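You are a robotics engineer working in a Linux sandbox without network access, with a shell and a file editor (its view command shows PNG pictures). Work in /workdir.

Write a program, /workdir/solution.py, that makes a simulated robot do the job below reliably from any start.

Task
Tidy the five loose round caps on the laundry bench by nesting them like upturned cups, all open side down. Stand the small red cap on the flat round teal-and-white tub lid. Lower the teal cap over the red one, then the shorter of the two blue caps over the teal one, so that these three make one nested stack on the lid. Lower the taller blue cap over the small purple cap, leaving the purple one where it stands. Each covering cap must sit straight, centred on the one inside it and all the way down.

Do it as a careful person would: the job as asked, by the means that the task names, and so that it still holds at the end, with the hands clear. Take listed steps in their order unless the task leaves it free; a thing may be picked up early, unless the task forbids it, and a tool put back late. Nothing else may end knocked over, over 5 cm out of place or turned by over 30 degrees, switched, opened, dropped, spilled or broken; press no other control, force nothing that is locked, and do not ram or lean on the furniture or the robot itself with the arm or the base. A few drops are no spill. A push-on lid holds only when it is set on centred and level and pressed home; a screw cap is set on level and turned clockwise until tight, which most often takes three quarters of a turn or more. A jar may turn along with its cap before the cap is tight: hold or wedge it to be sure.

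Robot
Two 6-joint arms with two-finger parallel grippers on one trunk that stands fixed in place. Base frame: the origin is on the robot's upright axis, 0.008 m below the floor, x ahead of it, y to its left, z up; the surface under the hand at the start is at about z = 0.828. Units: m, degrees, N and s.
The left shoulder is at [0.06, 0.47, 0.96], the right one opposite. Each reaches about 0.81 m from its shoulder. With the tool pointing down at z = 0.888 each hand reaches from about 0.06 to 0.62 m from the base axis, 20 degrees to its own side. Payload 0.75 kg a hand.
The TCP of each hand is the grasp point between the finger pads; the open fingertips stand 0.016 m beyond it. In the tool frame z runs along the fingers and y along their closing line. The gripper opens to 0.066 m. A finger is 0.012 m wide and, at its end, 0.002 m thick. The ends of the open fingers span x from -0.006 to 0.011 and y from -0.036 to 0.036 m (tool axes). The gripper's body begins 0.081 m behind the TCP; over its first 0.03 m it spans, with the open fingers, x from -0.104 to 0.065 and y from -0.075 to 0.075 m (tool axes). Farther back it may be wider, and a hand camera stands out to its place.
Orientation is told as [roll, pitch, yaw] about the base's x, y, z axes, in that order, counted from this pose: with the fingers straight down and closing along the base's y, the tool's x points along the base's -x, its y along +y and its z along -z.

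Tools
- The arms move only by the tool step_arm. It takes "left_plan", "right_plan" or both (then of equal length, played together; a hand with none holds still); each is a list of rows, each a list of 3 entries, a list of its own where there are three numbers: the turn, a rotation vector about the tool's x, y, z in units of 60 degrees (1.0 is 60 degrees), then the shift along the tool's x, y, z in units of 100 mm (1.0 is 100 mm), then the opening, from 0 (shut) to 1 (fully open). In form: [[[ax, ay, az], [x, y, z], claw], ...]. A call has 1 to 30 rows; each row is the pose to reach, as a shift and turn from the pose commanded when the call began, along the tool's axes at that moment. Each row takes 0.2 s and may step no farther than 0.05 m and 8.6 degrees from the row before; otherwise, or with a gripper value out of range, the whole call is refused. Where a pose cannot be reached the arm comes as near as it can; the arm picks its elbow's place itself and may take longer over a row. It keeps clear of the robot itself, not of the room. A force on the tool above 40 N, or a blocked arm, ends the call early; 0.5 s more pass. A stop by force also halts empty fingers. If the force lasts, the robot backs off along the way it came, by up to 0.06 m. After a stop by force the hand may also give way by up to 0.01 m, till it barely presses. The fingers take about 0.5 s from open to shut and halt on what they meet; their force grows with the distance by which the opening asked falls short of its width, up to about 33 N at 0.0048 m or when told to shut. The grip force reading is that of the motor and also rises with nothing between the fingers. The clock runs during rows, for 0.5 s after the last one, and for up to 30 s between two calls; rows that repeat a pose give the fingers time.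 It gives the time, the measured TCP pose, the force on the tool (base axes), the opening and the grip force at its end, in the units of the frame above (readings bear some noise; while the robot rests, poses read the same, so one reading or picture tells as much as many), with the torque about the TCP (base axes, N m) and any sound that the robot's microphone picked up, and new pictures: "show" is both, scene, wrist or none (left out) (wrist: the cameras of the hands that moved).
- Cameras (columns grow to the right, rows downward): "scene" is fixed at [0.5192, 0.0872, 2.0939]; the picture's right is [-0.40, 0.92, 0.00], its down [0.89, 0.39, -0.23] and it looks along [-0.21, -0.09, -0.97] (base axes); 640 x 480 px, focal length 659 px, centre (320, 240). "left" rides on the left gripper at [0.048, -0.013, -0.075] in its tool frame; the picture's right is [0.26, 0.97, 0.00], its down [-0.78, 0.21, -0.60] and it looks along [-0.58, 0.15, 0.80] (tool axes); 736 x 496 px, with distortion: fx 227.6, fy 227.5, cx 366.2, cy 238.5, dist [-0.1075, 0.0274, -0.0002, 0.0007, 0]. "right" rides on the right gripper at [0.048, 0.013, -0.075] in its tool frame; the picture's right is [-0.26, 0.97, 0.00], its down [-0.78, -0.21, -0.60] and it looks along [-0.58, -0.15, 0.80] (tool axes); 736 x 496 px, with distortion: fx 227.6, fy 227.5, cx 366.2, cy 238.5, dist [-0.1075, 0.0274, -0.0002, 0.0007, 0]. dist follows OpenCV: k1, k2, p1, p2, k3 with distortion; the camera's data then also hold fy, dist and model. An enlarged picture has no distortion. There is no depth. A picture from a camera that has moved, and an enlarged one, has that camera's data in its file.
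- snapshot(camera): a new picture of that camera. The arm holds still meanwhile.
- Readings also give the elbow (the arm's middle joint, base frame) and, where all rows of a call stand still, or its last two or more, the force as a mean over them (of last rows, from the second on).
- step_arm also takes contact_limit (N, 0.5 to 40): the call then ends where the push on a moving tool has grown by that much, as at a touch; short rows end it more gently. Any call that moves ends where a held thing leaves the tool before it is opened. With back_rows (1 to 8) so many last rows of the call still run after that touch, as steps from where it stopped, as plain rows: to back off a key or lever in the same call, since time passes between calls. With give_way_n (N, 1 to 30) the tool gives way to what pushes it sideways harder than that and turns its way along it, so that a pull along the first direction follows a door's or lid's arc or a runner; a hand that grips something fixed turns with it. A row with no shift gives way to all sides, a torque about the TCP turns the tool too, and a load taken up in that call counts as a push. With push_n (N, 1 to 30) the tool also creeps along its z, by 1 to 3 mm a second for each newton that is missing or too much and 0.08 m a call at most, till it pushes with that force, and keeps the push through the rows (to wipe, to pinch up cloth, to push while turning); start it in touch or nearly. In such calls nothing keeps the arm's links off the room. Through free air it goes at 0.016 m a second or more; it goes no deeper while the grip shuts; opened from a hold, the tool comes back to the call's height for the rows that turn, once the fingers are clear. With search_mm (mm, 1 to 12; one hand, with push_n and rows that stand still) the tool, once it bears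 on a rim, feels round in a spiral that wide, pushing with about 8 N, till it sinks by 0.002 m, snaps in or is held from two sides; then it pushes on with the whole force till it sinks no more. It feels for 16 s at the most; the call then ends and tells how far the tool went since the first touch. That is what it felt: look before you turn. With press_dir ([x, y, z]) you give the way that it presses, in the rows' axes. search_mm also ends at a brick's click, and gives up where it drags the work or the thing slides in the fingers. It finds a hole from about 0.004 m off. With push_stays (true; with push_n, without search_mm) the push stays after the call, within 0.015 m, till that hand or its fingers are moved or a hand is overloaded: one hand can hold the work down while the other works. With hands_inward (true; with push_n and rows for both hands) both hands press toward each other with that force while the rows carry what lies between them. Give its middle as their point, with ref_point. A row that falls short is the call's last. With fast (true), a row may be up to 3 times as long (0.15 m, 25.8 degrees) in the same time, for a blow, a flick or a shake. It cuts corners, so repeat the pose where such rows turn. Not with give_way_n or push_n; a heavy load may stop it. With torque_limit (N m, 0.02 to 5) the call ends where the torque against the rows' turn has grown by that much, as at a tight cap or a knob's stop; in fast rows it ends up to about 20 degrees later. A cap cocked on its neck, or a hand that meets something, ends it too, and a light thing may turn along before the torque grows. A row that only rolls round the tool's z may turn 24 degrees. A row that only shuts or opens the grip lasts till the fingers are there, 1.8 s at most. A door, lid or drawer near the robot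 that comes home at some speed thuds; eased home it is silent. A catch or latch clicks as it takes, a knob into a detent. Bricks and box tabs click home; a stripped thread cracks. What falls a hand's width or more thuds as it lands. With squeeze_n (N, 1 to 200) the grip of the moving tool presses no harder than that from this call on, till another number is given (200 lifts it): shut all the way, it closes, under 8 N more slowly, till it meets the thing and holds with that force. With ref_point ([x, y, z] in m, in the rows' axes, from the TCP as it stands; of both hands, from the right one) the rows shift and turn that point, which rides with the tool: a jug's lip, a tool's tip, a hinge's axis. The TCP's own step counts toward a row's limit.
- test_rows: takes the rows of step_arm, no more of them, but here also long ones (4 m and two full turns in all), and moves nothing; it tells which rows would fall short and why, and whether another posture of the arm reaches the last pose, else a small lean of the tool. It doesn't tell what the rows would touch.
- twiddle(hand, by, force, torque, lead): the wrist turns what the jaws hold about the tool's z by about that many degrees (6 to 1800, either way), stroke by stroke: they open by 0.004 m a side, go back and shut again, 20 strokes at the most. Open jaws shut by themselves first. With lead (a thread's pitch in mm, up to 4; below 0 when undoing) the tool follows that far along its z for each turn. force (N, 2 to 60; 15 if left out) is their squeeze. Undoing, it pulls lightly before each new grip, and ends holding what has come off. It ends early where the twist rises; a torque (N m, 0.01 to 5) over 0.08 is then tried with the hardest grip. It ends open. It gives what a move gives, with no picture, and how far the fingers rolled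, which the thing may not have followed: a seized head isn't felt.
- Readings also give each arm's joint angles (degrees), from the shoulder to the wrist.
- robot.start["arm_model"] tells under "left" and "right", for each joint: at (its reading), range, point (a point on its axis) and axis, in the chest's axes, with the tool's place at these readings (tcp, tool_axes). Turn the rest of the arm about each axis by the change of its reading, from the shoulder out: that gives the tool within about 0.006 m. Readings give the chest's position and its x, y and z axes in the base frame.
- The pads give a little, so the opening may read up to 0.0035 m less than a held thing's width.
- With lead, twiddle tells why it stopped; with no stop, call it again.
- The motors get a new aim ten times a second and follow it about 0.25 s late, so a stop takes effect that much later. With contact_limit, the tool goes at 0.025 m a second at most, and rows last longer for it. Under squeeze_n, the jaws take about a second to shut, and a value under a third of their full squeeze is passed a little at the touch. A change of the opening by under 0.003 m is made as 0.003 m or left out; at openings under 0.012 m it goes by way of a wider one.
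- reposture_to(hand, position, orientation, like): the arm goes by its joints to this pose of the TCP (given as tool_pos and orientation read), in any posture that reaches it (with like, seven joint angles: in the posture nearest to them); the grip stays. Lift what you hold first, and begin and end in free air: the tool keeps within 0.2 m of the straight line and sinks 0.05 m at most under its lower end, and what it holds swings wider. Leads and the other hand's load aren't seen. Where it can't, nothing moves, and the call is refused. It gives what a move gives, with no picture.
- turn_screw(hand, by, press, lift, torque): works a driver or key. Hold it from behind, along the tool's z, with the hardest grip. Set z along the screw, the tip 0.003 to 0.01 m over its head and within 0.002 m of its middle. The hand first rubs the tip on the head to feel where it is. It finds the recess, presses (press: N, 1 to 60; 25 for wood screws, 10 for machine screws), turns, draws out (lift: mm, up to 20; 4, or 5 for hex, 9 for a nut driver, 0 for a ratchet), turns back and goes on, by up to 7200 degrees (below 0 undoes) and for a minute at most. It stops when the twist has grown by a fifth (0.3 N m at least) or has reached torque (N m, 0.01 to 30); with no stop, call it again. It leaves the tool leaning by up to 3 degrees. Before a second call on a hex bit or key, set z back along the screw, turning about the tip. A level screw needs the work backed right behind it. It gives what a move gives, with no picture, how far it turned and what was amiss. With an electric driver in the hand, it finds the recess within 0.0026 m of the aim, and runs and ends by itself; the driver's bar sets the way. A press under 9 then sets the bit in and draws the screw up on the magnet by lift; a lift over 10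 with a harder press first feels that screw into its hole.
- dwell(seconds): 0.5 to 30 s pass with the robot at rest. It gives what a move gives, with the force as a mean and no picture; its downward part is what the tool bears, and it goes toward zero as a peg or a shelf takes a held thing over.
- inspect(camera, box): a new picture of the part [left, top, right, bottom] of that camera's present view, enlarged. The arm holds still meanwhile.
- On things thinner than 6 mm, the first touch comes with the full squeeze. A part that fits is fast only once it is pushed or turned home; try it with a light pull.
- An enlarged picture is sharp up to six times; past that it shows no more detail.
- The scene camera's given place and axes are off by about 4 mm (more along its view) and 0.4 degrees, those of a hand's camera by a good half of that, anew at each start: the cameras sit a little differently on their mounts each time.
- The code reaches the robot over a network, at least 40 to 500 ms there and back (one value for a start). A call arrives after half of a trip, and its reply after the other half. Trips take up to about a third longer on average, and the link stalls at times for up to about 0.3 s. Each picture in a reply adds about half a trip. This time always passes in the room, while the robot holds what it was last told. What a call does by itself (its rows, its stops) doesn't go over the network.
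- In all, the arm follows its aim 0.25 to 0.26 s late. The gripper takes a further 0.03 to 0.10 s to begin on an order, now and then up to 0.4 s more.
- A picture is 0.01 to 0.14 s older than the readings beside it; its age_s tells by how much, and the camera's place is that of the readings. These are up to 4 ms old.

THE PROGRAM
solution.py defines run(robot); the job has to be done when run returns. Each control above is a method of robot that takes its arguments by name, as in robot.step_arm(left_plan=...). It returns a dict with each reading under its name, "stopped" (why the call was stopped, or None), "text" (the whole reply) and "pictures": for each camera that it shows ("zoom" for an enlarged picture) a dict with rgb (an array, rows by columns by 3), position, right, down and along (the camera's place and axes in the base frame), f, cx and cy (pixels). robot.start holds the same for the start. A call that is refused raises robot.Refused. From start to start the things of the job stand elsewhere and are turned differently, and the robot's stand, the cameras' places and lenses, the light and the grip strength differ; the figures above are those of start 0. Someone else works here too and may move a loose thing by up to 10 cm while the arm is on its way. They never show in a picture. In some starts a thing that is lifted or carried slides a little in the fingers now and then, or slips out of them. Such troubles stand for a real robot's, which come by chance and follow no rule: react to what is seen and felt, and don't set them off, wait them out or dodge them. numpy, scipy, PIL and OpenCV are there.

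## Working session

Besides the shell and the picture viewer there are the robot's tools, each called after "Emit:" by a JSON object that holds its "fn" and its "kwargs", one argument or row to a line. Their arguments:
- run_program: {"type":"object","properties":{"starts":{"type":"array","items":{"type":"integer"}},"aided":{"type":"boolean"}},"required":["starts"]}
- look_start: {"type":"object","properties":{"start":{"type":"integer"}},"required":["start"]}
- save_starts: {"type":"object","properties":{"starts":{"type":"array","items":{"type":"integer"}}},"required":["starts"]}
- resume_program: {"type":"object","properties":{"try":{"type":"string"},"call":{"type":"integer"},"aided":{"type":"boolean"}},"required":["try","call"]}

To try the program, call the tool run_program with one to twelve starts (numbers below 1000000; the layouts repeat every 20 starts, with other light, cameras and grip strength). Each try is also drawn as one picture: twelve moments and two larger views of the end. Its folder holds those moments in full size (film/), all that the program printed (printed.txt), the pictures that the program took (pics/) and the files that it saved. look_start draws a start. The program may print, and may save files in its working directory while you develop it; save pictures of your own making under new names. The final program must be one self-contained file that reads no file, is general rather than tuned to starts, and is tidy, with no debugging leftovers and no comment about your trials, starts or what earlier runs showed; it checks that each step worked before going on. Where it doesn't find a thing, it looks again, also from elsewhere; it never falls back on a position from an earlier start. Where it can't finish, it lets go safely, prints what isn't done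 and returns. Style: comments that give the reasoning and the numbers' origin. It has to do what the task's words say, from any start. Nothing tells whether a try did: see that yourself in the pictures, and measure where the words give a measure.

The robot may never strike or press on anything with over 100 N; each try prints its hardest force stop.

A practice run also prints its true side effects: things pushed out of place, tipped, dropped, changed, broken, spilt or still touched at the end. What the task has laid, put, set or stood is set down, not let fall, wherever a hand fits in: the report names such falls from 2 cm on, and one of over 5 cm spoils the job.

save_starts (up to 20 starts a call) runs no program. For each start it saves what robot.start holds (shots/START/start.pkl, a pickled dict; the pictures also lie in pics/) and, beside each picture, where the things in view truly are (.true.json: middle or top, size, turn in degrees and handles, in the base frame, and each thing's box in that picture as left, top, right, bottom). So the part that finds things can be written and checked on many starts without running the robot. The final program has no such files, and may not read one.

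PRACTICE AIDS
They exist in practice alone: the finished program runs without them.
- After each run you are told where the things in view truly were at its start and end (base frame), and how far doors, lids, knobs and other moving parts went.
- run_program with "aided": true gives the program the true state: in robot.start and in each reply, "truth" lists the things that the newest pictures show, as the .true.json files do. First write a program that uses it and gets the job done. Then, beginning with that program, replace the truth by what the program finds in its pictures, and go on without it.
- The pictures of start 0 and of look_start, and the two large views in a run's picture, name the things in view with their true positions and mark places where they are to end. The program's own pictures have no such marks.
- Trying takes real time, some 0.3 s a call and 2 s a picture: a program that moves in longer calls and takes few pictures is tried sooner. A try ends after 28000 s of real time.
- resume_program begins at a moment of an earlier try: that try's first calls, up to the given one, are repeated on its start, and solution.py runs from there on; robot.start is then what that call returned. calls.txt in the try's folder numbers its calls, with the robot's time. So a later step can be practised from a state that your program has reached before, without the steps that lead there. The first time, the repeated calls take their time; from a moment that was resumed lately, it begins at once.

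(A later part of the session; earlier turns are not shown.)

```bash
cd /workdir && sed -n 1100,1368p solution.py
```

```text
            points = placed(hand(OPEN), Pose(axes, place))
            room = self.room(points, [cap, *beneath])
            if min(room, points[:, 2].min() - self.bench) > 2 * MM:
                ease = min(arm.ease(Pose(axes, place + arm.shift + UP * rise))
                           for rise in (0, 80 * MM))
                best = max(best, (min(ease, 0.85 + 0.15 * room / CLEAR) - cost, swing))
        return best

    def plan(self, cap, goals):
        """The first of these poses that the cap can be taken to, with the arm and lean for it.

        They have to suit both ends of the way, as the cap keeps its lean in the hand.  A way
        that was tried before counts for less, so that a mishap is not repeated.
        """
        start = self.pose(cap)
        at_start = lru_cache(None)(lambda arm, lean: self.best_swing(arm, cap, start, lean)[0])
        best, best_worth = None, -np.inf
        for goal in goals:
            for lean, arm in product(SIDE_LEANS if lies(start) else LEANS, self.arms):
                cost = abs(abs(lean) - 32) / 400 + 0.04 * self.tried[cap, arm, lean]
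                if best_worth < 1 - cost and at_start(arm, lean) > WORKABLE:
                    merit = min(at_start(arm, lean), self.best_swing(arm, cap, goal, lean)[0])
                    if merit > WORKABLE and merit - cost > best_worth:
                        best, best_worth = Plan(goal, arm, lean), merit - cost
            if best:
                break
        return best

    def free_spots(self, cap, near):
        """Places on bare wood with room for a hand round the cap, the nearest first."""
        grid = np.mgrid[-6:7, -6:7].reshape(2, -1).T * 40 * MM
        patch = rings([(radius, 0) for radius in (15, 30, 45)])
        for step in sorted(grid, key=flat):
            foot = np.r_[near[:2] + step, self.bench]
            rays = self.scene.rays(patch + foot)[0]
            wood = self.scene.sample(self.scene.tint("wood"), rays[None]) > 0
            if wood.mean() > 0.95 and self.room(patch + foot, [cap]) > 5 * MM:
                yield foot

    def rests(self, cap, near):
        """Poses on free spots that get a cap on its way, the best first.

        One grasp gives a quarter turn at most: from open side up to lying, or from lying to
        standing.  A cap that lies awkwardly for that is first laid where it can be done.
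        """
        spots = list(self.free_spots(cap, near))
        if cap not in self.upturned:
            yield from (Pose(LEVEL, spot) for spot in spots)
        if self.fallen(cap):
            for spot, heading in product(spots, range(0, 360, 30)):
                if any(self.best_swing(arm, cap, on_side(cap, spot, heading), 52)[0] > 0.95
                       for arm in self.arms):
                    yield on_side(cap, spot, heading + 180 * (cap in self.upturned))

    # ---- handling

    @staticmethod
    def grips(arm, cap):
        """Whether the fingers are shut on this cap; the pads give by up to 3.5 mm."""
        return arm.claw == 0 and -6 * MM < arm.opening - 2 * SHAPES[cap].radius < 4 * MM

    def pick(self, arm, cap, lean):
        """Come down round the cap, correcting at each stop: the widest leaves 4 mm a side."""
        self.tried[cap, arm, lean] += 1

        def aim(rise_mm):
            return self.grasp(arm, cap, self.pose(cap, arm.shift), lean, swing, rise_mm * MM)

        swing = self.best_swing(arm, cap, self.pose(cap), lean)[1]
        axes, place = aim(65)
        arm.move(Pose(axes, np.r_[place[:2], self.bench + arm.shift[2] + FREE_AIR]), FAST)
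        for rise, pace, within in ((65, FAST / 2, 3 * MM), (40, SLOW, 1.5 * MM)):
            arm.settle(aim(rise), pace, within)
            self.check_unmoved(arm)
            self.watch_cap(arm, cap, fresh=True)
            if cap in self.askew:
                merit, swing = self.best_swing(arm, cap, self.pose(cap), lean)
                if merit < WORKABLE - 0.15:
                    raise Trouble(f"the {cap} cap leans out of this hand's reach")
        for rise in (30, 12, 0):
            arm.settle(aim(rise), within=MM)
            self.watch_cap(arm, cap)
        if np.linalg.norm(aim(0).foot - arm.tool.foot) > 2.5 * MM:
            arm.settle(aim(0))
        arm.grip(0.0)
        if not self.grips(arm, cap):
            raise Trouble(f"the fingers did not shut on the {cap} cap")
        self.held = cap
        self.note_hold(arm, self.pose(cap, arm.shift))

    def held_swing(self, arm, goal):
        """The merit of bringing the held cap to this pose, and the swing for it."""
        axis = self.hold.axes[:, 2]
        return self.best_swing(arm, self.held, goal, np.arctan2(-axis[0], -axis[2]) / DEG)

    def aim_held(self, arm, foot, swing, tilt=LEVEL):
        """The tool's pose that has the held cap upright, or so tilted, with its rim at foot."""
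        upright = self.hold.axes.T
        spin = arm.bearing(foot) + swing + 90 - heading_of(upright[:, 1])
        axes = tilt @ turn(UP * spin * DEG) @ upright
        return Pose(axes, foot - axes @ self.hold.foot)

    def lift(self, arm, goal, swing, tilt=LEVEL):
        """Lift the held cap for the way to this goal; gives the tool's pose at that way's end.

        It goes no higher than the things on the way ask for: a cap that slips out from
        low down stays on its rim.
        """
        for _ in range(3):
            load = np.vstack([hand(arm.opening), body(self.held, self.hold)[::4], self.hold.foot])
            start = arm.tool
            axes, place = self.aim_held(arm, goal + arm.shift, swing, tilt)
            above, twist = np.r_[start.foot[:2], place[2]], turn_vector(axes @ start.axes.T)
            swept = np.vstack([load @ (turn(twist * part) @ start.axes).T + (place - above) * part
                               for part in np.linspace(0, 1, 20)]) + above - arm.shift
            rise = max(0.0, self.bench + CLEAR / 2 - swept[:, 2].min())
            while self.room(swept + UP * rise, [self.held]) < CLEAR - 2 * MM:
                rise += 2 * MM
            rise += 30 * MM * self.fallen(self.held)  # righting it swings the hand widely
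            if above[2] + rise < start.foot[2] + 3 * MM:
                break
            arm.settle(Pose(start.axes, above + UP * rise), 2 * SLOW, within=1.5 * MM)
            self.watch_held(arm)
        return Pose(axes, place + UP * rise)

    def lower(self, arm, base, swing):
        """Lower the held cap round its base in stages, centring it anew after each."""
        top = 0.0 if base == "lid" else SHAPES[base].height
        seat, goal, landings = self.watch_base(arm, base, fresh=True), np.inf, 0
        # Six stages are usual; a stickier arm is allowed more of the 2 mm of play by and by.
        for allowed in MM * np.linspace(0.8, 1.5, 18):
            error = self.held_pose(arm).foot - seat
            height, centred = error[2], flat(error) < allowed
            # Heights are seen to about 1 mm and the arm stops as much astray.  A cap that
            # stops somewhat higher twice stands on a seat whose height was misjudged.
            landed = goal == 0 and height < (2.5 if landings < 2 else 7.5) * MM
            if landed and flat(error) < allowed + 0.5 * MM:
                return
            if self.held_swing(arm, self.seat(base))[0] < WORKABLE - 0.2:
                raise Trouble(f"the {self.held} cap has swung too far in the fingers")
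            stuck = height > goal + 4 * MM and height > top / 2
            if stuck or height > top + 8 * MM or (height > top + MM and not centred):
                goal = top + 4.5 * MM  # line up just over the opening
            elif height > 7.5 * MM or not centred:
                goal = max(height - 11 * MM, 4.5 * MM)
            else:
                goal = 0
            if goal:
                arm.settle(self.aim_held(arm, seat + UP * goal, swing))
            else:  # touching up a cap that has landed would only rub it about
                arm.move(self.aim_held(arm, seat - UP * 0.3 * MM, swing), SLOW / 2)
                landings += 1
            seat = self.watch_base(arm, base)
        raise Trouble(f"the {self.held} cap does not go down")

    def place(self, arm, base):
        """Take the held cap low over the bench, rise beside its base and seat it there."""
        goal = self.at[base]
        swing = self.held_swing(arm, self.seat(base))[1]
        back = self.held_pose(arm).foot - arm.shift - goal
        beside = (SHAPES["lid" if self.on_lid(goal) else base].radius
                  + SHAPES[self.held].radius + CLEAR)
        # From a little beyond the base, the camera sees more of it under the held cap.
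        beyond = goal + level_unit(goal - arm.shoulder) * 6 * MM
        stops = [beyond + UP * (SHAPES[base].height + CLEAR)]
        if flat(back) > beside:
            stops.insert(0, np.r_[goal[:2], self.bench + CLEAR] + level_unit(back) * beside)
        for stop in stops:
            end = self.lift(arm, stop, swing)
            self.check_unmoved(arm)
            arm.settle(end, FAST / 2, within=1.5 * MM)
        self.lower(arm, base, swing)
        self.let_go(arm)

    def set_aside(self, arm, rests):
        """Put the held cap down at the first of these poses that the hand can get at."""
        for rest in rests:
            merit, swing = self.held_swing(arm, rest)
            if merit > WORKABLE - 0.1:  # the arm's bend was less well known when planning
                end = self.lift(arm, rest.foot + UP * CLEAR, swing, rest.axes)
                arm.settle(end, FAST / 2, within=1.5 * MM)
                self.watch_held(arm)
                arm.touch_down(self.aim_held(arm, rest.foot + arm.shift, swing, rest.axes))
                self.laid = {}
                if lies(rest):
                    way = -1 if self.held in self.upturned else 1
                    self.laid[self.held] = way * rest.axes[:, 2]
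                self.let_go(arm)
                return
        raise Trouble(f"there is no free spot for the {self.held} cap")

    def put_down(self, arm):
        """Get rid of the held cap after a mishap: on a free spot, or else where it is."""
        try:
            self.scene = self.overview()
            self.set_aside(arm, self.rests(self.held, self.at[self.held]))
        except (Trouble, self.robot.Refused):
            if self.held and self.grips(arm, self.held):
                lowest = body(self.held, self.held_pose(arm))[:, 2].min() - arm.shift[2]
                arm.touch_down(Pose(arm.tool.axes, arm.tool.foot - UP * (lowest - self.bench)))

    def let_go(self, arm):
        if self.held:
            self.note(self.held, Pose(LEVEL, self.held_pose(arm).foot - arm.shift))
        self.held = None
        arm.grip(1.0)

    def withdraw(self, arm):
        """Empty the hand, raise it straight off whatever it stands round, and park it."""
        if self.held and self.grips(arm, self.held):
            self.put_down(arm)
        if arm.claw < 1:
            self.let_go(arm)
        if arm.parked:
            return
        free = self.bench + arm.shift[2] + FREE_AIR
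        try:
            for rise, pace in ((30 * MM, SLOW), (np.inf, FAST / 2)):
                rise = min(rise, free - arm.tool.foot[2])
                if rise > 0:
                    arm.move(Pose(arm.tool.axes, arm.tool.foot + UP * rise), pace)
            arm.move(Pose(TOOL_DOWN @ arm.bend, arm.home), FAST)
        except Trouble:  # parking takes its own way, which may dip by 50 mm
            rises = np.linspace(0, free + 60 * MM - arm.tool.foot[2], 20)
            arm.step([[[0, 0, 0], (UP @ arm.tool.axes * rise / 0.1).tolist(), 1] for rise in rises])
        arm.park()

    # ---- the whole

    def advance(self):
        """Make the one move that the first open step calls for."""
        cap, base = self.undone()[0]
        for name in (cap, base):
            if not self.outermost(name):
                raise Trouble(f"the {name} one is not in sight")
        ready = {name for name in (cap, base) if name in self.seen and not self.fallen(name)}
        plan = self.plan(cap, [self.seat(base)]) if ready == {cap, base} else None
        if plan:
            self.pick(plan.arm, cap, plan.lean)
            self.place(plan.arm, base)
            return
        # One of the two is covered or has fallen over, or no one hand spans the way.
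        cap = self.outermost(cap if base in ready else base)
        plan = self.plan(cap, self.rests(cap, self.at[base]))
        if not plan:
            raise Trouble(f"no hand can get at the {cap} cap")
        self.pick(plan.arm, cap, plan.lean)
        self.set_aside(plan.arm, [plan.goal])

    def work(self):
        for rounds_left in reversed(range(ROUNDS)):
            try:
                for arm in self.arms:
                    self.withdraw(arm)
                    if not arm.calibrated:
                        arm.find_camera()
                self.survey()
                if not self.undone() or not rounds_left:
                    return
                self.advance()
            except (Trouble, self.robot.Refused) as trouble:
                print("Looking again:", trouble)


def run(robot):
    job = Job(robot)
    job.work()
    for cap, base in job.undone():
        print(f"Not done: the {cap} cap is not seated on the {base} one.")
```

View /workdir/runs/019_start270015/film.png

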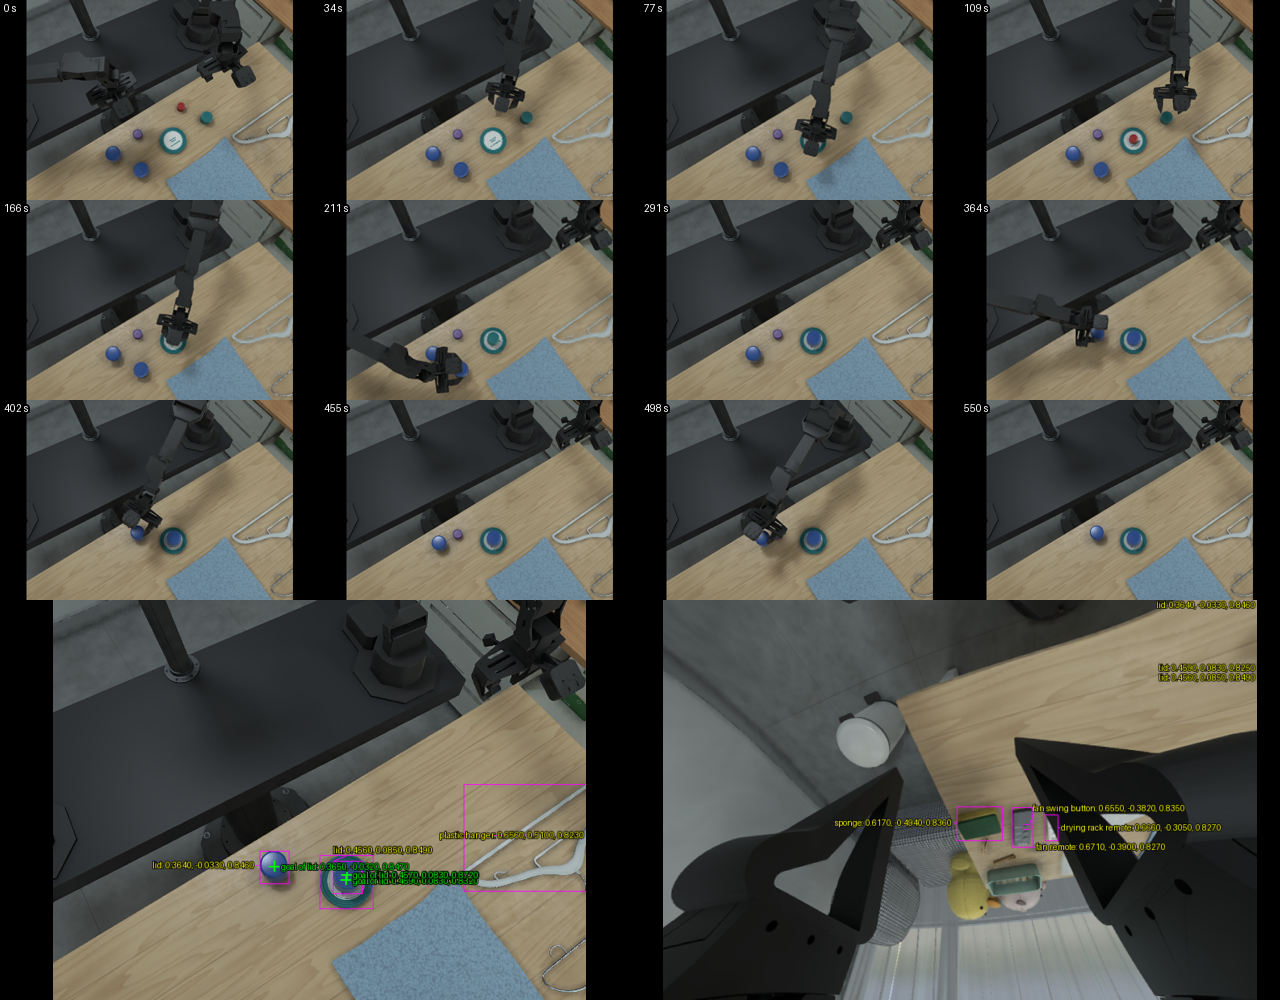

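View /workdir/runs/019_start22705/film.png

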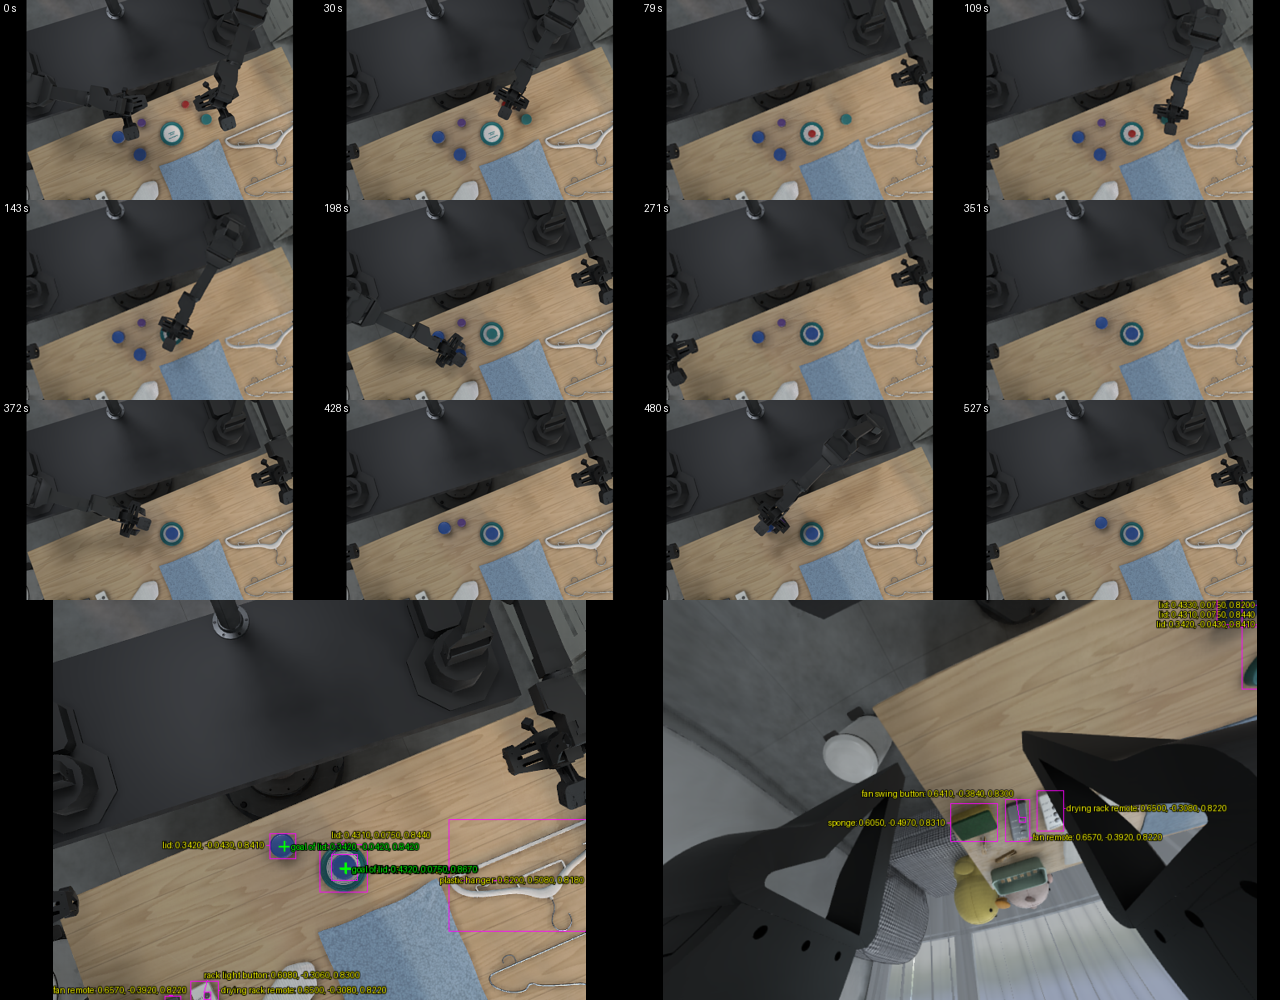

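```bash
cd /workdir && for s in 270015 22705; do echo == $s; grep -n -E 'reposture|squeeze|snapshot|scene' runs/019_start$s/calls.txt | cut -c1-170; done
```

```text
== 270015
2:2 4.1 s reposture_to
5:5 11.6 s reposture_to
7:7 12.1 s snapshot
16:16 23.9 s snapshot
19:19 27.9 s snapshot
35:35 48.5 s snapshot
39:39 53.4 s snapshot
66:66 99.1 s reposture_to
67:67 99.2 s snapshot
76:76 108.7 s snapshot
79:79 112.9 s snapshot
91:91 126.7 s snapshot
95:95 132.8 s snapshot
124:124 181.2 s reposture_to
125:125 181.4 s snapshot
133:133 195.7 s snapshot
136:136 199.7 s snapshot
148:148 212.9 s snapshot
153:153 220.8 s snapshot
197:197 291.2 s reposture_to
198:198 291.3 s snapshot
207:207 304.4 s snapshot
210:210 308.0 s snapshot
222:222 321.6 s snapshot
227:227 328.2 s snapshot
263:263 383.8 s reposture_to
264:264 383.9 s snapshot
273:273 398.2 s snapshot
276:276 401.8 s snapshot
307:307 454.9 s reposture_to
308:308 455.1 s snapshot
318:318 471.6 s snapshot
322:322 476.6 s snapshot
333:333 488.2 s snapshot
341:341 498.4 s snapshot
372:372 546.1 s reposture_to
373:373 546.3 s snapshot
== 22705
2:2 4.9 s reposture_to
5:5 12.7 s reposture_to
7:7 13.4 s snapshot
16:16 26.4 s snapshot
19:19 30.2 s snapshot
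32:32 48.5 s snapshot
36:36 53.9 s snapshot
49:49 80.0 s reposture_to
50:50 80.3 s snapshot
59:59 93.2 s snapshot
62:62 97.3 s snapshot
73:73 111.8 s snapshot
78:78 120.4 s snapshot
101:101 161.1 s reposture_to
102:102 161.3 s snapshot
110:110 176.1 s snapshot
114:114 182.8 s snapshot
126:126 198.0 s snapshot
130:130 204.8 s snapshot
170:170 274.5 s reposture_to
171:171 274.8 s snapshot
180:180 289.7 s snapshot
183:183 295.2 s snapshot
194:194 309.2 s snapshot
198:198 314.9 s snapshot
220:220 353.4 s reposture_to
221:221 353.6 s snapshot
229:229 367.5 s snapshot
232:232 372.5 s snapshot
262:262 427.4 s reposture_to
263:263 427.7 s snapshot
273:273 445.4 s snapshot
280:280 456.4 s snapshot
294:294 474.9 s snapshot
298:298 479.7 s snapshot
321:321 522.2 s reposture_to
322:322 522.5 s snapshot
```

Emit:
{"fn": "run_program", "kwargs": {
  "starts": [41216,733057,9158,260999,584420,17781,902262,455103]
}}

```text
start 41216: the program ran to its end; ended at 544 s after 363 calls; force stops 0; side effects: none; picture: runs/020_start41216/film.png
truly, at the start (base frame, m): lid middle [0.34, 0.211, 0.824], turned -87.0 degrees; lid middle [0.446, 0.107, 0.815], turned -87.0 degrees; lid middle [0.437, 0.277, 0.828], turned -87.0 degrees; lid middle [0.485, -0.061, 0.83], turned -87.0 degrees; lid middle [0.378, -0.127, 0.836], turned -87.0 degrees; lid middle [0.352, -0.008, 0.822], turned -87.0 degrees; rack light button middle [0.61, -0.28, 0.826], slid to -0.0 (shut 0.0, open 0.002); rack down button middle [0.635, -0.277, 0.826], slid to -0.0 (shut 0.0, open 0.002); rack stop button middle [0.66, -0.274, 0.826], slid to -0.0 (shut 0.0, open 0.002); drying rack remote middle [0.652, -0.283, 0.818], turned -83.0 degrees
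truly, at the end (base frame, m): lid middle [0.445, 0.107, 0.834], turned -87.0 degrees; lid middle [0.446, 0.107, 0.815], turned -87.0 degrees; lid middle [0.444, 0.107, 0.838], turned -99.0 degrees; lid middle [0.443, 0.106, 0.84], turned -100.0 degrees; lid middle [0.352, -0.007, 0.836], turned -77.0 degrees; lid middle [0.352, -0.008, 0.822], turned -87.0 degrees; sponge middle [0.602, -0.471, 0.827]; plastic hanger middle [0.646, 0.533, 0.814], turned -87.0 degrees; fan swing button middle [0.641, -0.359, 0.826], slid to -0.0 (shut 0.0, open 0.002); rack light button middle [0.61, -0.28, 0.826], slid to -0.0 (shut 0.0, open 0.002); fan remote middle [0.656, -0.368, 0.818], turned -92.0 degrees; rack down button middle [0.635, -0.277, 0.826], slid to -0.0 (shut 0.0, open 0.002); drying rack remote middle [0.652, -0.283, 0.818], turned -83.0 degrees; rack stop button middle [0.66, -0.274, 0.826], slid to -0.0 (shut 0.0, open 0.002)
truly, parts that move: rack light button slides from 0 (shut) to 2 (open) mm: -0 at the start, -0 to -0 on the way, -0 at the end; rack down button slides from 0 (shut) to 2 (open) mm: -0 at the start, -0 to -0 on the way, -0 at the end; rack stop button slides from 0 (shut) to 2 (open) mm: -0 at the start, -0 to -0 on the way, -0 at the end; fan swing button slides from 0 (shut) to 2 (open) mm: -0 at the start, -0 to -0 on the way, -0 at the end; fan speed button slides from 0 (shut) to 2 (open) mm: -0 at the start, -0 to -0 on the way, -0 at the end; fan remote power button slides from 0 (shut) to 2 (open) mm: -0 at the start, -0 to -0 on the way, -0 at the end; rack up button slides from 0 (shut) to 2 (open) mm: -0 at the start, -0 to -0 on the way, -0 at the end
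Looking again: the tall blue cap does not go down

start 733057: the program ran to its end; ended at 362 s after 218 calls; force stops 0; side effects: none; picture: runs/020_start733057/film.png
truly, at the start (base frame, m): lid middle [0.443, 0.119, 0.833], turned -94.0 degrees; lid middle [0.534, 0.002, 0.824], turned -94.0 degrees; lid middle [0.547, 0.172, 0.837], turned -94.0 degrees; lid middle [0.552, -0.17, 0.839], turned -94.0 degrees; lid middle [0.438, -0.222, 0.845], turned -94.0 degrees; lid middle [0.427, -0.101, 0.831], turned -94.0 degrees
truly, at the end (base frame, m): lid middle [0.534, 0.003, 0.842], turned -72.0 degrees; lid middle [0.535, 0.002, 0.824], turned -94.0 degrees; lid middle [0.534, 0.003, 0.846], turned -120.0 degrees; lid middle [0.534, 0.003, 0.848], turned -84.0 degrees; lid middle [0.426, -0.099, 0.845], turned -82.0 degrees; lid middle [0.427, -0.101, 0.831], turned -94.0 degrees; sponge middle [0.617, -0.59, 0.835]; rack light button middle [0.65, -0.402, 0.835], slid to -0.0 (shut 0.0, open 0.002); rack down button middle [0.675, -0.402, 0.835], slid to -0.0 (shut 0.0, open 0.002); fan remote middle [0.684, -0.495, 0.826], turned -99.0 degrees; drying rack remote middle [0.69, -0.41, 0.826], turned -90.0 degrees; rack stop button middle [0.7, -0.402, 0.835], slid to -0.0 (shut 0.0, open 0.002)
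truly, parts that move: rack light button slides from 0 (shut) to 2 (open) mm: -0 at the start, -0 to -0 on the way, -0 at the end; rack down button slides from 0 (shut) to 2 (open) mm: -0 at the start, -0 to -0 on the way, -0 at the end; rack stop button slides from 0 (shut) to 2 (open) mm: -0 at the start, -0 to -0 on the way, -0 at the end; fan swing button slides from 0 (shut) to 2 (open) mm: -0 at the start, -0 to -0 on the way, -0 at the end; fan speed button slides from 0 (shut) to 2 (open) mm: -0 at the start, -0 to -0 on the way, -0 at the end; rack up button slides from 0 (shut) to 2 (open) mm: -0 at the start, -0 to -0 on the way, -0 at the end

start 9158: the program ran to its end; ended at 341 s after 244 calls; force stops 0; side effects: none; picture: runs/020_start9158/film.png
truly, at the start (base frame, m): lid middle [0.285, 0.152, 0.838], turned -89.0 degrees; lid middle [0.387, 0.044, 0.829], turned -89.0 degrees; lid middle [0.384, 0.214, 0.842], turned -89.0 degrees; lid middle [0.42, -0.125, 0.844], turned -89.0 degrees; lid middle [0.312, -0.188, 0.85], turned -89.0 degrees; lid middle [0.289, -0.068, 0.836], turned -89.0 degrees; plastic hanger middle [0.601, 0.463, 0.827], turned -89.0 degrees; drying rack remote middle [0.58, -0.352, 0.831], turned -85.0 degrees; hand towel middle [0.702, 0.088, 0.827], its own corners [[0.489, 0.235, 0.828], [0.503, -0.066, 0.827], [0.906, -0.053, 0.828], [0.892, 0.249, 0.828]], 100% lying open; fan swing button middle [0.566, -0.428, 0.84], slid to -0.0 (shut 0.0, open 0.002)
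truly, at the end (base frame, m): lid middle [0.387, 0.044, 0.847], turned -101.0 degrees; lid middle [0.387, 0.044, 0.829], turned -89.0 degrees; lid middle [0.388, 0.044, 0.851], turned -102.0 degrees; lid middle [0.388, 0.044, 0.853], turned -71.0 degrees; lid middle [0.29, -0.069, 0.85], turned -79.0 degrees; sponge middle [0.524, -0.538, 0.84]; plastic hanger middle [0.601, 0.463, 0.827], turned -89.0 degrees; fan swing button middle [0.566, -0.428, 0.84], slid to -0.0 (shut 0.0, open 0.002); rack light button middle [0.538, -0.348, 0.84], slid to -0.0 (shut 0.0, open 0.002); fan remote middle [0.582, -0.437, 0.831], turned -94.0 degrees; rack down button middle [0.563, -0.346, 0.84], slid to -0.0 (shut 0.0, open 0.002); fan speed button middle [0.591, -0.43, 0.84], slid to -0.0 (shut 0.0, open 0.002); drying rack remote middle [0.58, -0.352, 0.831], turned -85.0 degrees; rack stop button middle [0.588, -0.344, 0.84], slid to -0.0 (shut 0.0, open 0.002); fan remote power button middle [0.616, -0.432, 0.84], slid to -0.0 (shut 0.0, open 0.002); rack up button middle [0.613, -0.341, 0.84], slid to -0.0 (shut 0.0, open 0.002)
truly, parts that move: fan swing button slides from 0 (shut) to 2 (open) mm: -0 at the start, -0 to -0 on the way, -0 at the end; peg jaw turns from 0 (shut) to 16 (open) degrees: -0 at the start, -0 to -0 on the way, -0 at the end; rack light button slides from 0 (shut) to 2 (open) mm: -0 at the start, -0 to -0 on the way, -0 at the end; rack down button slides from 0 (shut) to 2 (open) mm: -0 at the start, -0 to -0 on the way, -0 at the end; fan speed button slides from 0 (shut) to 2 (open) mm: -0 at the start, -0 to -0 on the way, -0 at the end; rack stop button slides from 0 (shut) to 2 (open) mm: -0 at the start, -0 to -0 on the way, -0 at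 the end; fan remote power button slides from 0 (shut) to 2 (open) mm: -0 at the start, -0 to -0 on the way, -0 at the end; rack up button slides from 0 (shut) to 2 (open) mm: -0 at the start, -0 to -0 on the way, -0 at the end

start 260999: the program ran to its end; ended at 362 s after 243 calls; force stops 0; side effects: none; picture: runs/020_start260999/film.png
truly, at the start (base frame, m): lid middle [0.353, 0.217, 0.833], turned -94.0 degrees; lid middle [0.445, 0.099, 0.824], turned -94.0 degrees; lid middle [0.458, 0.269, 0.837], turned -94.0 degrees; lid middle [0.462, -0.072, 0.839], turned -94.0 degrees; lid middle [0.348, -0.124, 0.845], turned -94.0 degrees; lid middle [0.337, -0.003, 0.831], turned -94.0 degrees; rack down button middle [0.583, -0.305, 0.835], slid to -0.0 (shut 0.0, open 0.002); rack stop button middle [0.608, -0.305, 0.835], slid to -0.0 (shut 0.0, open 0.002); drying rack remote middle [0.599, -0.313, 0.827], turned -90.0 degrees; rack up button middle [0.633, -0.306, 0.835], slid to -0.0 (shut 0.0, open 0.002)
truly, at the end (base frame, m): lid middle [0.447, 0.098, 0.843], turned -97.0 degrees; lid middle [0.446, 0.097, 0.824], turned -94.0 degrees; lid middle [0.446, 0.097, 0.847], turned -112.0 degrees; lid middle [0.447, 0.096, 0.849], turned -109.0 degrees; lid middle [0.337, -0.003, 0.845], turned -85.0 degrees; lid middle [0.337, -0.003, 0.831], turned -94.0 degrees; sponge middle [0.526, -0.493, 0.836]; fan swing button middle [0.579, -0.388, 0.835], slid to -0.0 (shut 0.0, open 0.002); fan remote middle [0.593, -0.398, 0.827], turned -99.0 degrees; fan speed button middle [0.603, -0.392, 0.835], slid to -0.0 (shut 0.0, open 0.002); fan remote power button middle [0.628, -0.396, 0.835], slid to -0.0 (shut 0.0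, open 0.002); drying rack remote middle [0.599, -0.313, 0.827], turned -90.0 degrees; clothes peg middle [0.639, -0.515, 0.824], turned -19.0 degrees; peg jaw middle [0.645, -0.51, 0.824], turned to -0.0 degrees (shut 0.0, open 16.0); plastic hanger middle [0.698, 0.497, 0.823], turned -94.0 degrees
truly, parts that move: rack down button slides from 0 (shut) to 2 (open) mm: -0 at the start, -0 to -0 on the way, -0 at the end; rack stop button slides from 0 (shut) to 2 (open) mm: -0 at the start, -0 to -0 on the way, -0 at the end; rack up button slides from 0 (shut) to 2 (open) mm: -0 at the start, -0 to -0 on the way, -0 at the end; peg jaw turns from 0 (shut) to 16 (open) degrees: -0 at the start, -0 to -0 on the way, -0 at the end; fan swing button slides from 0 (shut) to 2 (open) mm: -0 at the start, -0 to -0 on the way, -0 at the end; fan speed button slides from 0 (shut) to 2 (open) mm: -0 at the start, -0 to -0 on the way, -0 at the end; fan remote power button slides from 0 (shut) to 2 (open) mm: -0 at the start, -0 to -0 on the way, -0 at the end; rack light button slides from 0 (shut) to 2 (open) mm: -0 at the start, -0 to -0 on the way, -0 at the end

start 584420: the program ran to its end; ended at 323 s after 237 calls; force stops 0; side effects: none; picture: runs/020_start584420/film.png
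truly, at the start (base frame, m): lid middle [0.357, 0.13, 0.832], turned -97.0 degrees; lid middle [0.444, 0.009, 0.823], turned -97.0 degrees; lid middle [0.464, 0.178, 0.836], turned -97.0 degrees; lid middle [0.455, -0.163, 0.838], turned -97.0 degrees; lid middle [0.339, -0.21, 0.844], turned -97.0 degrees; lid middle [0.333, -0.089, 0.83], turned -97.0 degrees
truly, at the end (base frame, m): lid middle [0.445, 0.009, 0.842], turned -109.0 degrees; lid middle [0.444, 0.009, 0.823], turned -97.0 degrees; lid middle [0.444, 0.009, 0.846], turned -110.0 degrees; lid middle [0.444, 0.01, 0.848], turned -83.0 degrees; lid middle [0.333, -0.088, 0.844], turned -85.0 degrees; lid middle [0.333, -0.089, 0.83], turned -97.0 degrees; sponge middle [0.502, -0.586, 0.834]; rack light button middle [0.542, -0.399, 0.834], slid to -0.0 (shut 0.0, open 0.002); fan swing button middle [0.559, -0.482, 0.834], slid to -0.0 (shut 0.0, open 0.002); rack down button middle [0.567, -0.4, 0.834], slid to -0.0 (shut 0.0, open 0.002); fan remote middle [0.573, -0.494, 0.826], turned -102.0 degrees; fan speed button middle [0.584, -0.487, 0.834], slid to -0.0 (shut 0.0, open 0.002); drying rack remote middle [0.583, -0.409, 0.826], turned -93.0 degrees; rack stop button middle [0.592, -0.401, 0.834], slid to -0.0 (shut 0.0, open 0.002); fan remote power button middle [0.608, -0.492, 0.834], slid to -0.0 (shut 0.0, open 0.002); rack up button middle [0.617, -0.403, 0.834], slid to -0.0 (shut 0.0, open 0.002)
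truly, parts that move: rack light button slides from 0 (shut) to 2 (open) mm: -0 at the start, -0 to -0 on the way, -0 at the end; fan swing button slides from 0 (shut) to 2 (open) mm: -0 at the start, -0 to -0 on the way, -0 at the end; rack down button slides from 0 (shut) to 2 (open) mm: -0 at the start, -0 to -0 on the way, -0 at the end; fan speed button slides from 0 (shut) to 2 (open) mm: -0 at the start, -0 to -0 on the way, -0 at the end; rack stop button slides from 0 (shut) to 2 (open) mm: -0 at the start, -0 to -0 on the way, -0 at the end; fan remote power button slides from 0 (shut) to 2 (open) mm: -0 at the start, -0 to -0 on the way, -0 at the end; rack up button slides from 0 (shut) to 2 (open) mm: -0 at the start, -0 to -0 on the way, -0 at the end

start 17781: the program ran to its end; ended at 486 s after 312 calls; force stops 0; side effects: none; picture: runs/020_start17781/film.png
truly, at the start (base frame, m): lid middle [0.303, 0.154, 0.842], turned -86.0 degrees; lid middle [0.411, 0.051, 0.833], turned -86.0 degrees; lid middle [0.399, 0.221, 0.846], turned -86.0 degrees; lid middle [0.453, -0.116, 0.848], turned -86.0 degrees; lid middle [0.347, -0.184, 0.854], turned -86.0 degrees; lid middle [0.319, -0.065, 0.84], turned -86.0 degrees; drying rack remote middle [0.624, -0.334, 0.836], turned -82.0 degrees
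truly, at the end (base frame, m): lid middle [0.41, 0.052, 0.852], turned -98.0 degrees; lid middle [0.411, 0.051, 0.833], turned -86.0 degrees; lid middle [0.411, 0.051, 0.856], turned -100.0 degrees; lid middle [0.41, 0.051, 0.858], turned -72.0 degrees; lid middle [0.319, -0.064, 0.854], turned -74.0 degrees; lid middle [0.319, -0.065, 0.84], turned -86.0 degrees; plastic hanger middle [0.603, 0.481, 0.831], turned -86.0 degrees; sponge middle [0.577, -0.523, 0.845]; fan swing button middle [0.614, -0.411, 0.844], slid to -0.0 (shut 0.0, open 0.002); fan remote middle [0.63, -0.419, 0.836], turned -91.0 degrees; fan speed button middle [0.639, -0.411, 0.844], slid to -0.0 (shut 0.0, open 0.002); drying rack remote middle [0.624, -0.334, 0.836], turned -82.0 degrees; fan remote power button middle [0.664, -0.412, 0.844], slid to -0.0 (shut 0.0, open 0.002); clothes peg middle [0.692, -0.528, 0.833], turned -11.0 degrees; peg jaw middle [0.698, -0.522, 0.833], turned to -0.0 degrees (shut 0.0, open 16.0)
truly, parts that move: fan swing button slides from 0 (shut) to 2 (open) mm: -0 at the start, -0 to -0 on the way, -0 at the end; fan speed button slides from 0 (shut) to 2 (open) mm: -0 at the start, -0 to -0 on the way, -0 at the end; fan remote power button slides from 0 (shut) to 2 (open) mm: -0 at the start, -0 to -0 on the way, -0 at the end; peg jaw turns from 0 (shut) to 16 (open) degrees: -0 at the start, -0 to -0 on the way, -0 at the end; rack stop button slides from 0 (shut) to 2 (open) mm: -0 at the start, -0 to -0 on the way, -0 at the end; rack up button slides from 0 (shut) to 2 (open) mm: -0 at the start, -0 to -0 on the way, -0 at the end

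start 902262: the program ran to its end; ended at 321 s after 225 calls; force stops 0; side effects: none; picture: runs/020_start902262/film.png
truly, at the start (base frame, m): lid middle [0.372, 0.197, 0.83], turned -92.0 degrees; lid middle [0.469, 0.084, 0.821], turned -92.0 degrees; lid middle [0.474, 0.254, 0.834], turned -92.0 degrees; lid middle [0.494, -0.086, 0.836], turned -92.0 degrees; lid middle [0.383, -0.143, 0.842], turned -92.0 degrees; lid middle [0.366, -0.023, 0.828], turned -92.0 degrees; drying rack remote middle [0.643, -0.321, 0.823], turned -88.0 degrees
truly, at the end (base frame, m): lid middle [0.468, 0.085, 0.839], turned -94.0 degrees; lid middle [0.469, 0.084, 0.821], turned -92.0 degrees; lid middle [0.467, 0.085, 0.843], turned -107.0 degrees; lid middle [0.467, 0.085, 0.845], turned -103.0 degrees; lid middle [0.366, -0.023, 0.842], turned -82.0 degrees; lid middle [0.366, -0.023, 0.828], turned -92.0 degrees; sponge middle [0.578, -0.504, 0.832]; fan swing button middle [0.625, -0.396, 0.832], slid to -0.0 (shut 0.0, open 0.002); fan remote middle [0.64, -0.406, 0.823], turned -97.0 degrees; fan speed button middle [0.65, -0.399, 0.832], slid to -0.0 (shut 0.0, open 0.002); plastic hanger middle [0.703, 0.493, 0.819], turned -92.0 degrees; drying rack remote middle [0.643, -0.321, 0.823], turned -88.0 degrees; rack stop button middle [0.651, -0.312, 0.832], slid to -0.0 (shut 0.0, open 0.002); clothes peg middle [0.691, -0.52, 0.821], turned -17.0 degrees; peg jaw middle [0.698, -0.515, 0.821], turned to -0.0 degrees (shut 0.0, open 16.0)
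truly, parts that move: peg jaw turns from 0 (shut) to 16 (open) degrees: -0 at the start, -0 to -0 on the way, -0 at the end; fan swing button slides from 0 (shut) to 2 (open) mm: -0 at the start, -0 to -0 on the way, -0 at the end; rack light button slides from 0 (shut) to 2 (open) mm: -0 at the start, -0 to -0 on the way, -0 at the end; fan speed button slides from 0 (shut) to 2 (open) mm: -0 at the start, -0 to -0 on the way, -0 at the end; rack down button slides from 0 (shut) to 2 (open) mm: -0 at the start, -0 to -0 on the way, -0 at the end; fan remote power button slides from 0 (shut) to 2 (open) mm: -0 at the start, -0 to -0 on the way, -0 at the end; rack stop button slides from 0 (shut) to 2 (open) mm: -0 at the start, -0 to -0 on the way, -0 at the end

start 455103: the program ran to its end; ended at 337 s after 223 calls; force stops 0; side effects: none; picture: runs/020_start455103/film.png
truly, at the start (base frame, m): lid middle [0.308, 0.188, 0.839], turned -93.0 degrees; lid middle [0.402, 0.073, 0.83], turned -93.0 degrees; lid middle [0.41, 0.243, 0.843], turned -93.0 degrees; lid middle [0.425, -0.098, 0.845], turned -93.0 degrees; lid middle [0.312, -0.153, 0.851], turned -93.0 degrees; lid middle [0.298, -0.032, 0.837], turned -93.0 degrees; plastic hanger middle [0.644, 0.477, 0.829], turned -93.0 degrees; hand towel middle [0.72, 0.096, 0.828], its own corners [[0.517, 0.257, 0.829], [0.511, -0.044, 0.829], [0.913, -0.057, 0.83], [0.92, 0.244, 0.829]], 100% lying open; rack stop button middle [0.578, -0.327, 0.841], slid to -0.0 (shut 0.0, open 0.002); drying rack remote middle [0.569, -0.335, 0.833], turned -89.0 degrees
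truly, at the end (base frame, m): lid middle [0.402, 0.073, 0.849], turned -93.0 degrees; lid middle [0.403, 0.073, 0.83], turned -93.0 degrees; lid middle [0.401, 0.072, 0.853], turned -108.0 degrees; lid middle [0.4, 0.072, 0.855], turned -80.0 degrees; lid middle [0.298, -0.032, 0.851], turned -82.0 degrees; sponge middle [0.5, -0.517, 0.842]; fan swing button middle [0.55, -0.41, 0.841], slid to -0.0 (shut 0.0, open 0.002); rack light button middle [0.528, -0.328, 0.841], slid to -0.0 (shut 0.0, open 0.002); fan remote middle [0.565, -0.42, 0.833], turned -98.0 degrees; fan speed button middle [0.575, -0.413, 0.841], slid to -0.0 (shut 0.0, open 0.002); rack down button middle [0.553, -0.327, 0.841], slid to -0.0 (shut 0.0, open 0.002); plastic hanger middle [0.644, 0.477, 0.829], turned -93.0 degrees; fan remote power button middle [0.6, -0.417, 0.841], slid to -0.0 (shut 0.0, open 0.002); drying rack remote middle [0.569, -0.335, 0.833], turned -89.0 degrees; rack stop button middle [0.578, -0.327, 0.841], slid to -0.0 (shut 0.0, open 0.002); clothes peg middle [0.614, -0.536, 0.83], turned -18.0 degrees
truly, parts that move: rack stop button slides from 0 (shut) to 2 (open) mm: -0 at the start, -0 to -0 on the way, -0 at the end; peg jaw turns from 0 (shut) to 16 (open) degrees: -0 at the start, -0 to -0 on the way, -0 at the end; rack up button slides from 0 (shut) to 2 (open) mm: -0 at the start, -0 to -0 on the way, -0 at the end; fan swing button slides from 0 (shut) to 2 (open) mm: -0 at the start, -0 to -0 on the way, -0 at the end; fan speed button slides from 0 (shut) to 2 (open) mm: -0 at the start, -0 to -0 on the way, -0 at the end; fan remote power button slides from 0 (shut) to 2 (open) mm: -0 at the start, -0 to -0 on the way, -0 at the end; rack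 light button slides from 0 (shut) to 2 (open) mm: -0 at the start, -0 to -0 on the way, -0 at the end; rack down button slides from 0 (shut) to 2 (open) mm: -0 at the start, -0 to -0 on the way, -0 at the end
```

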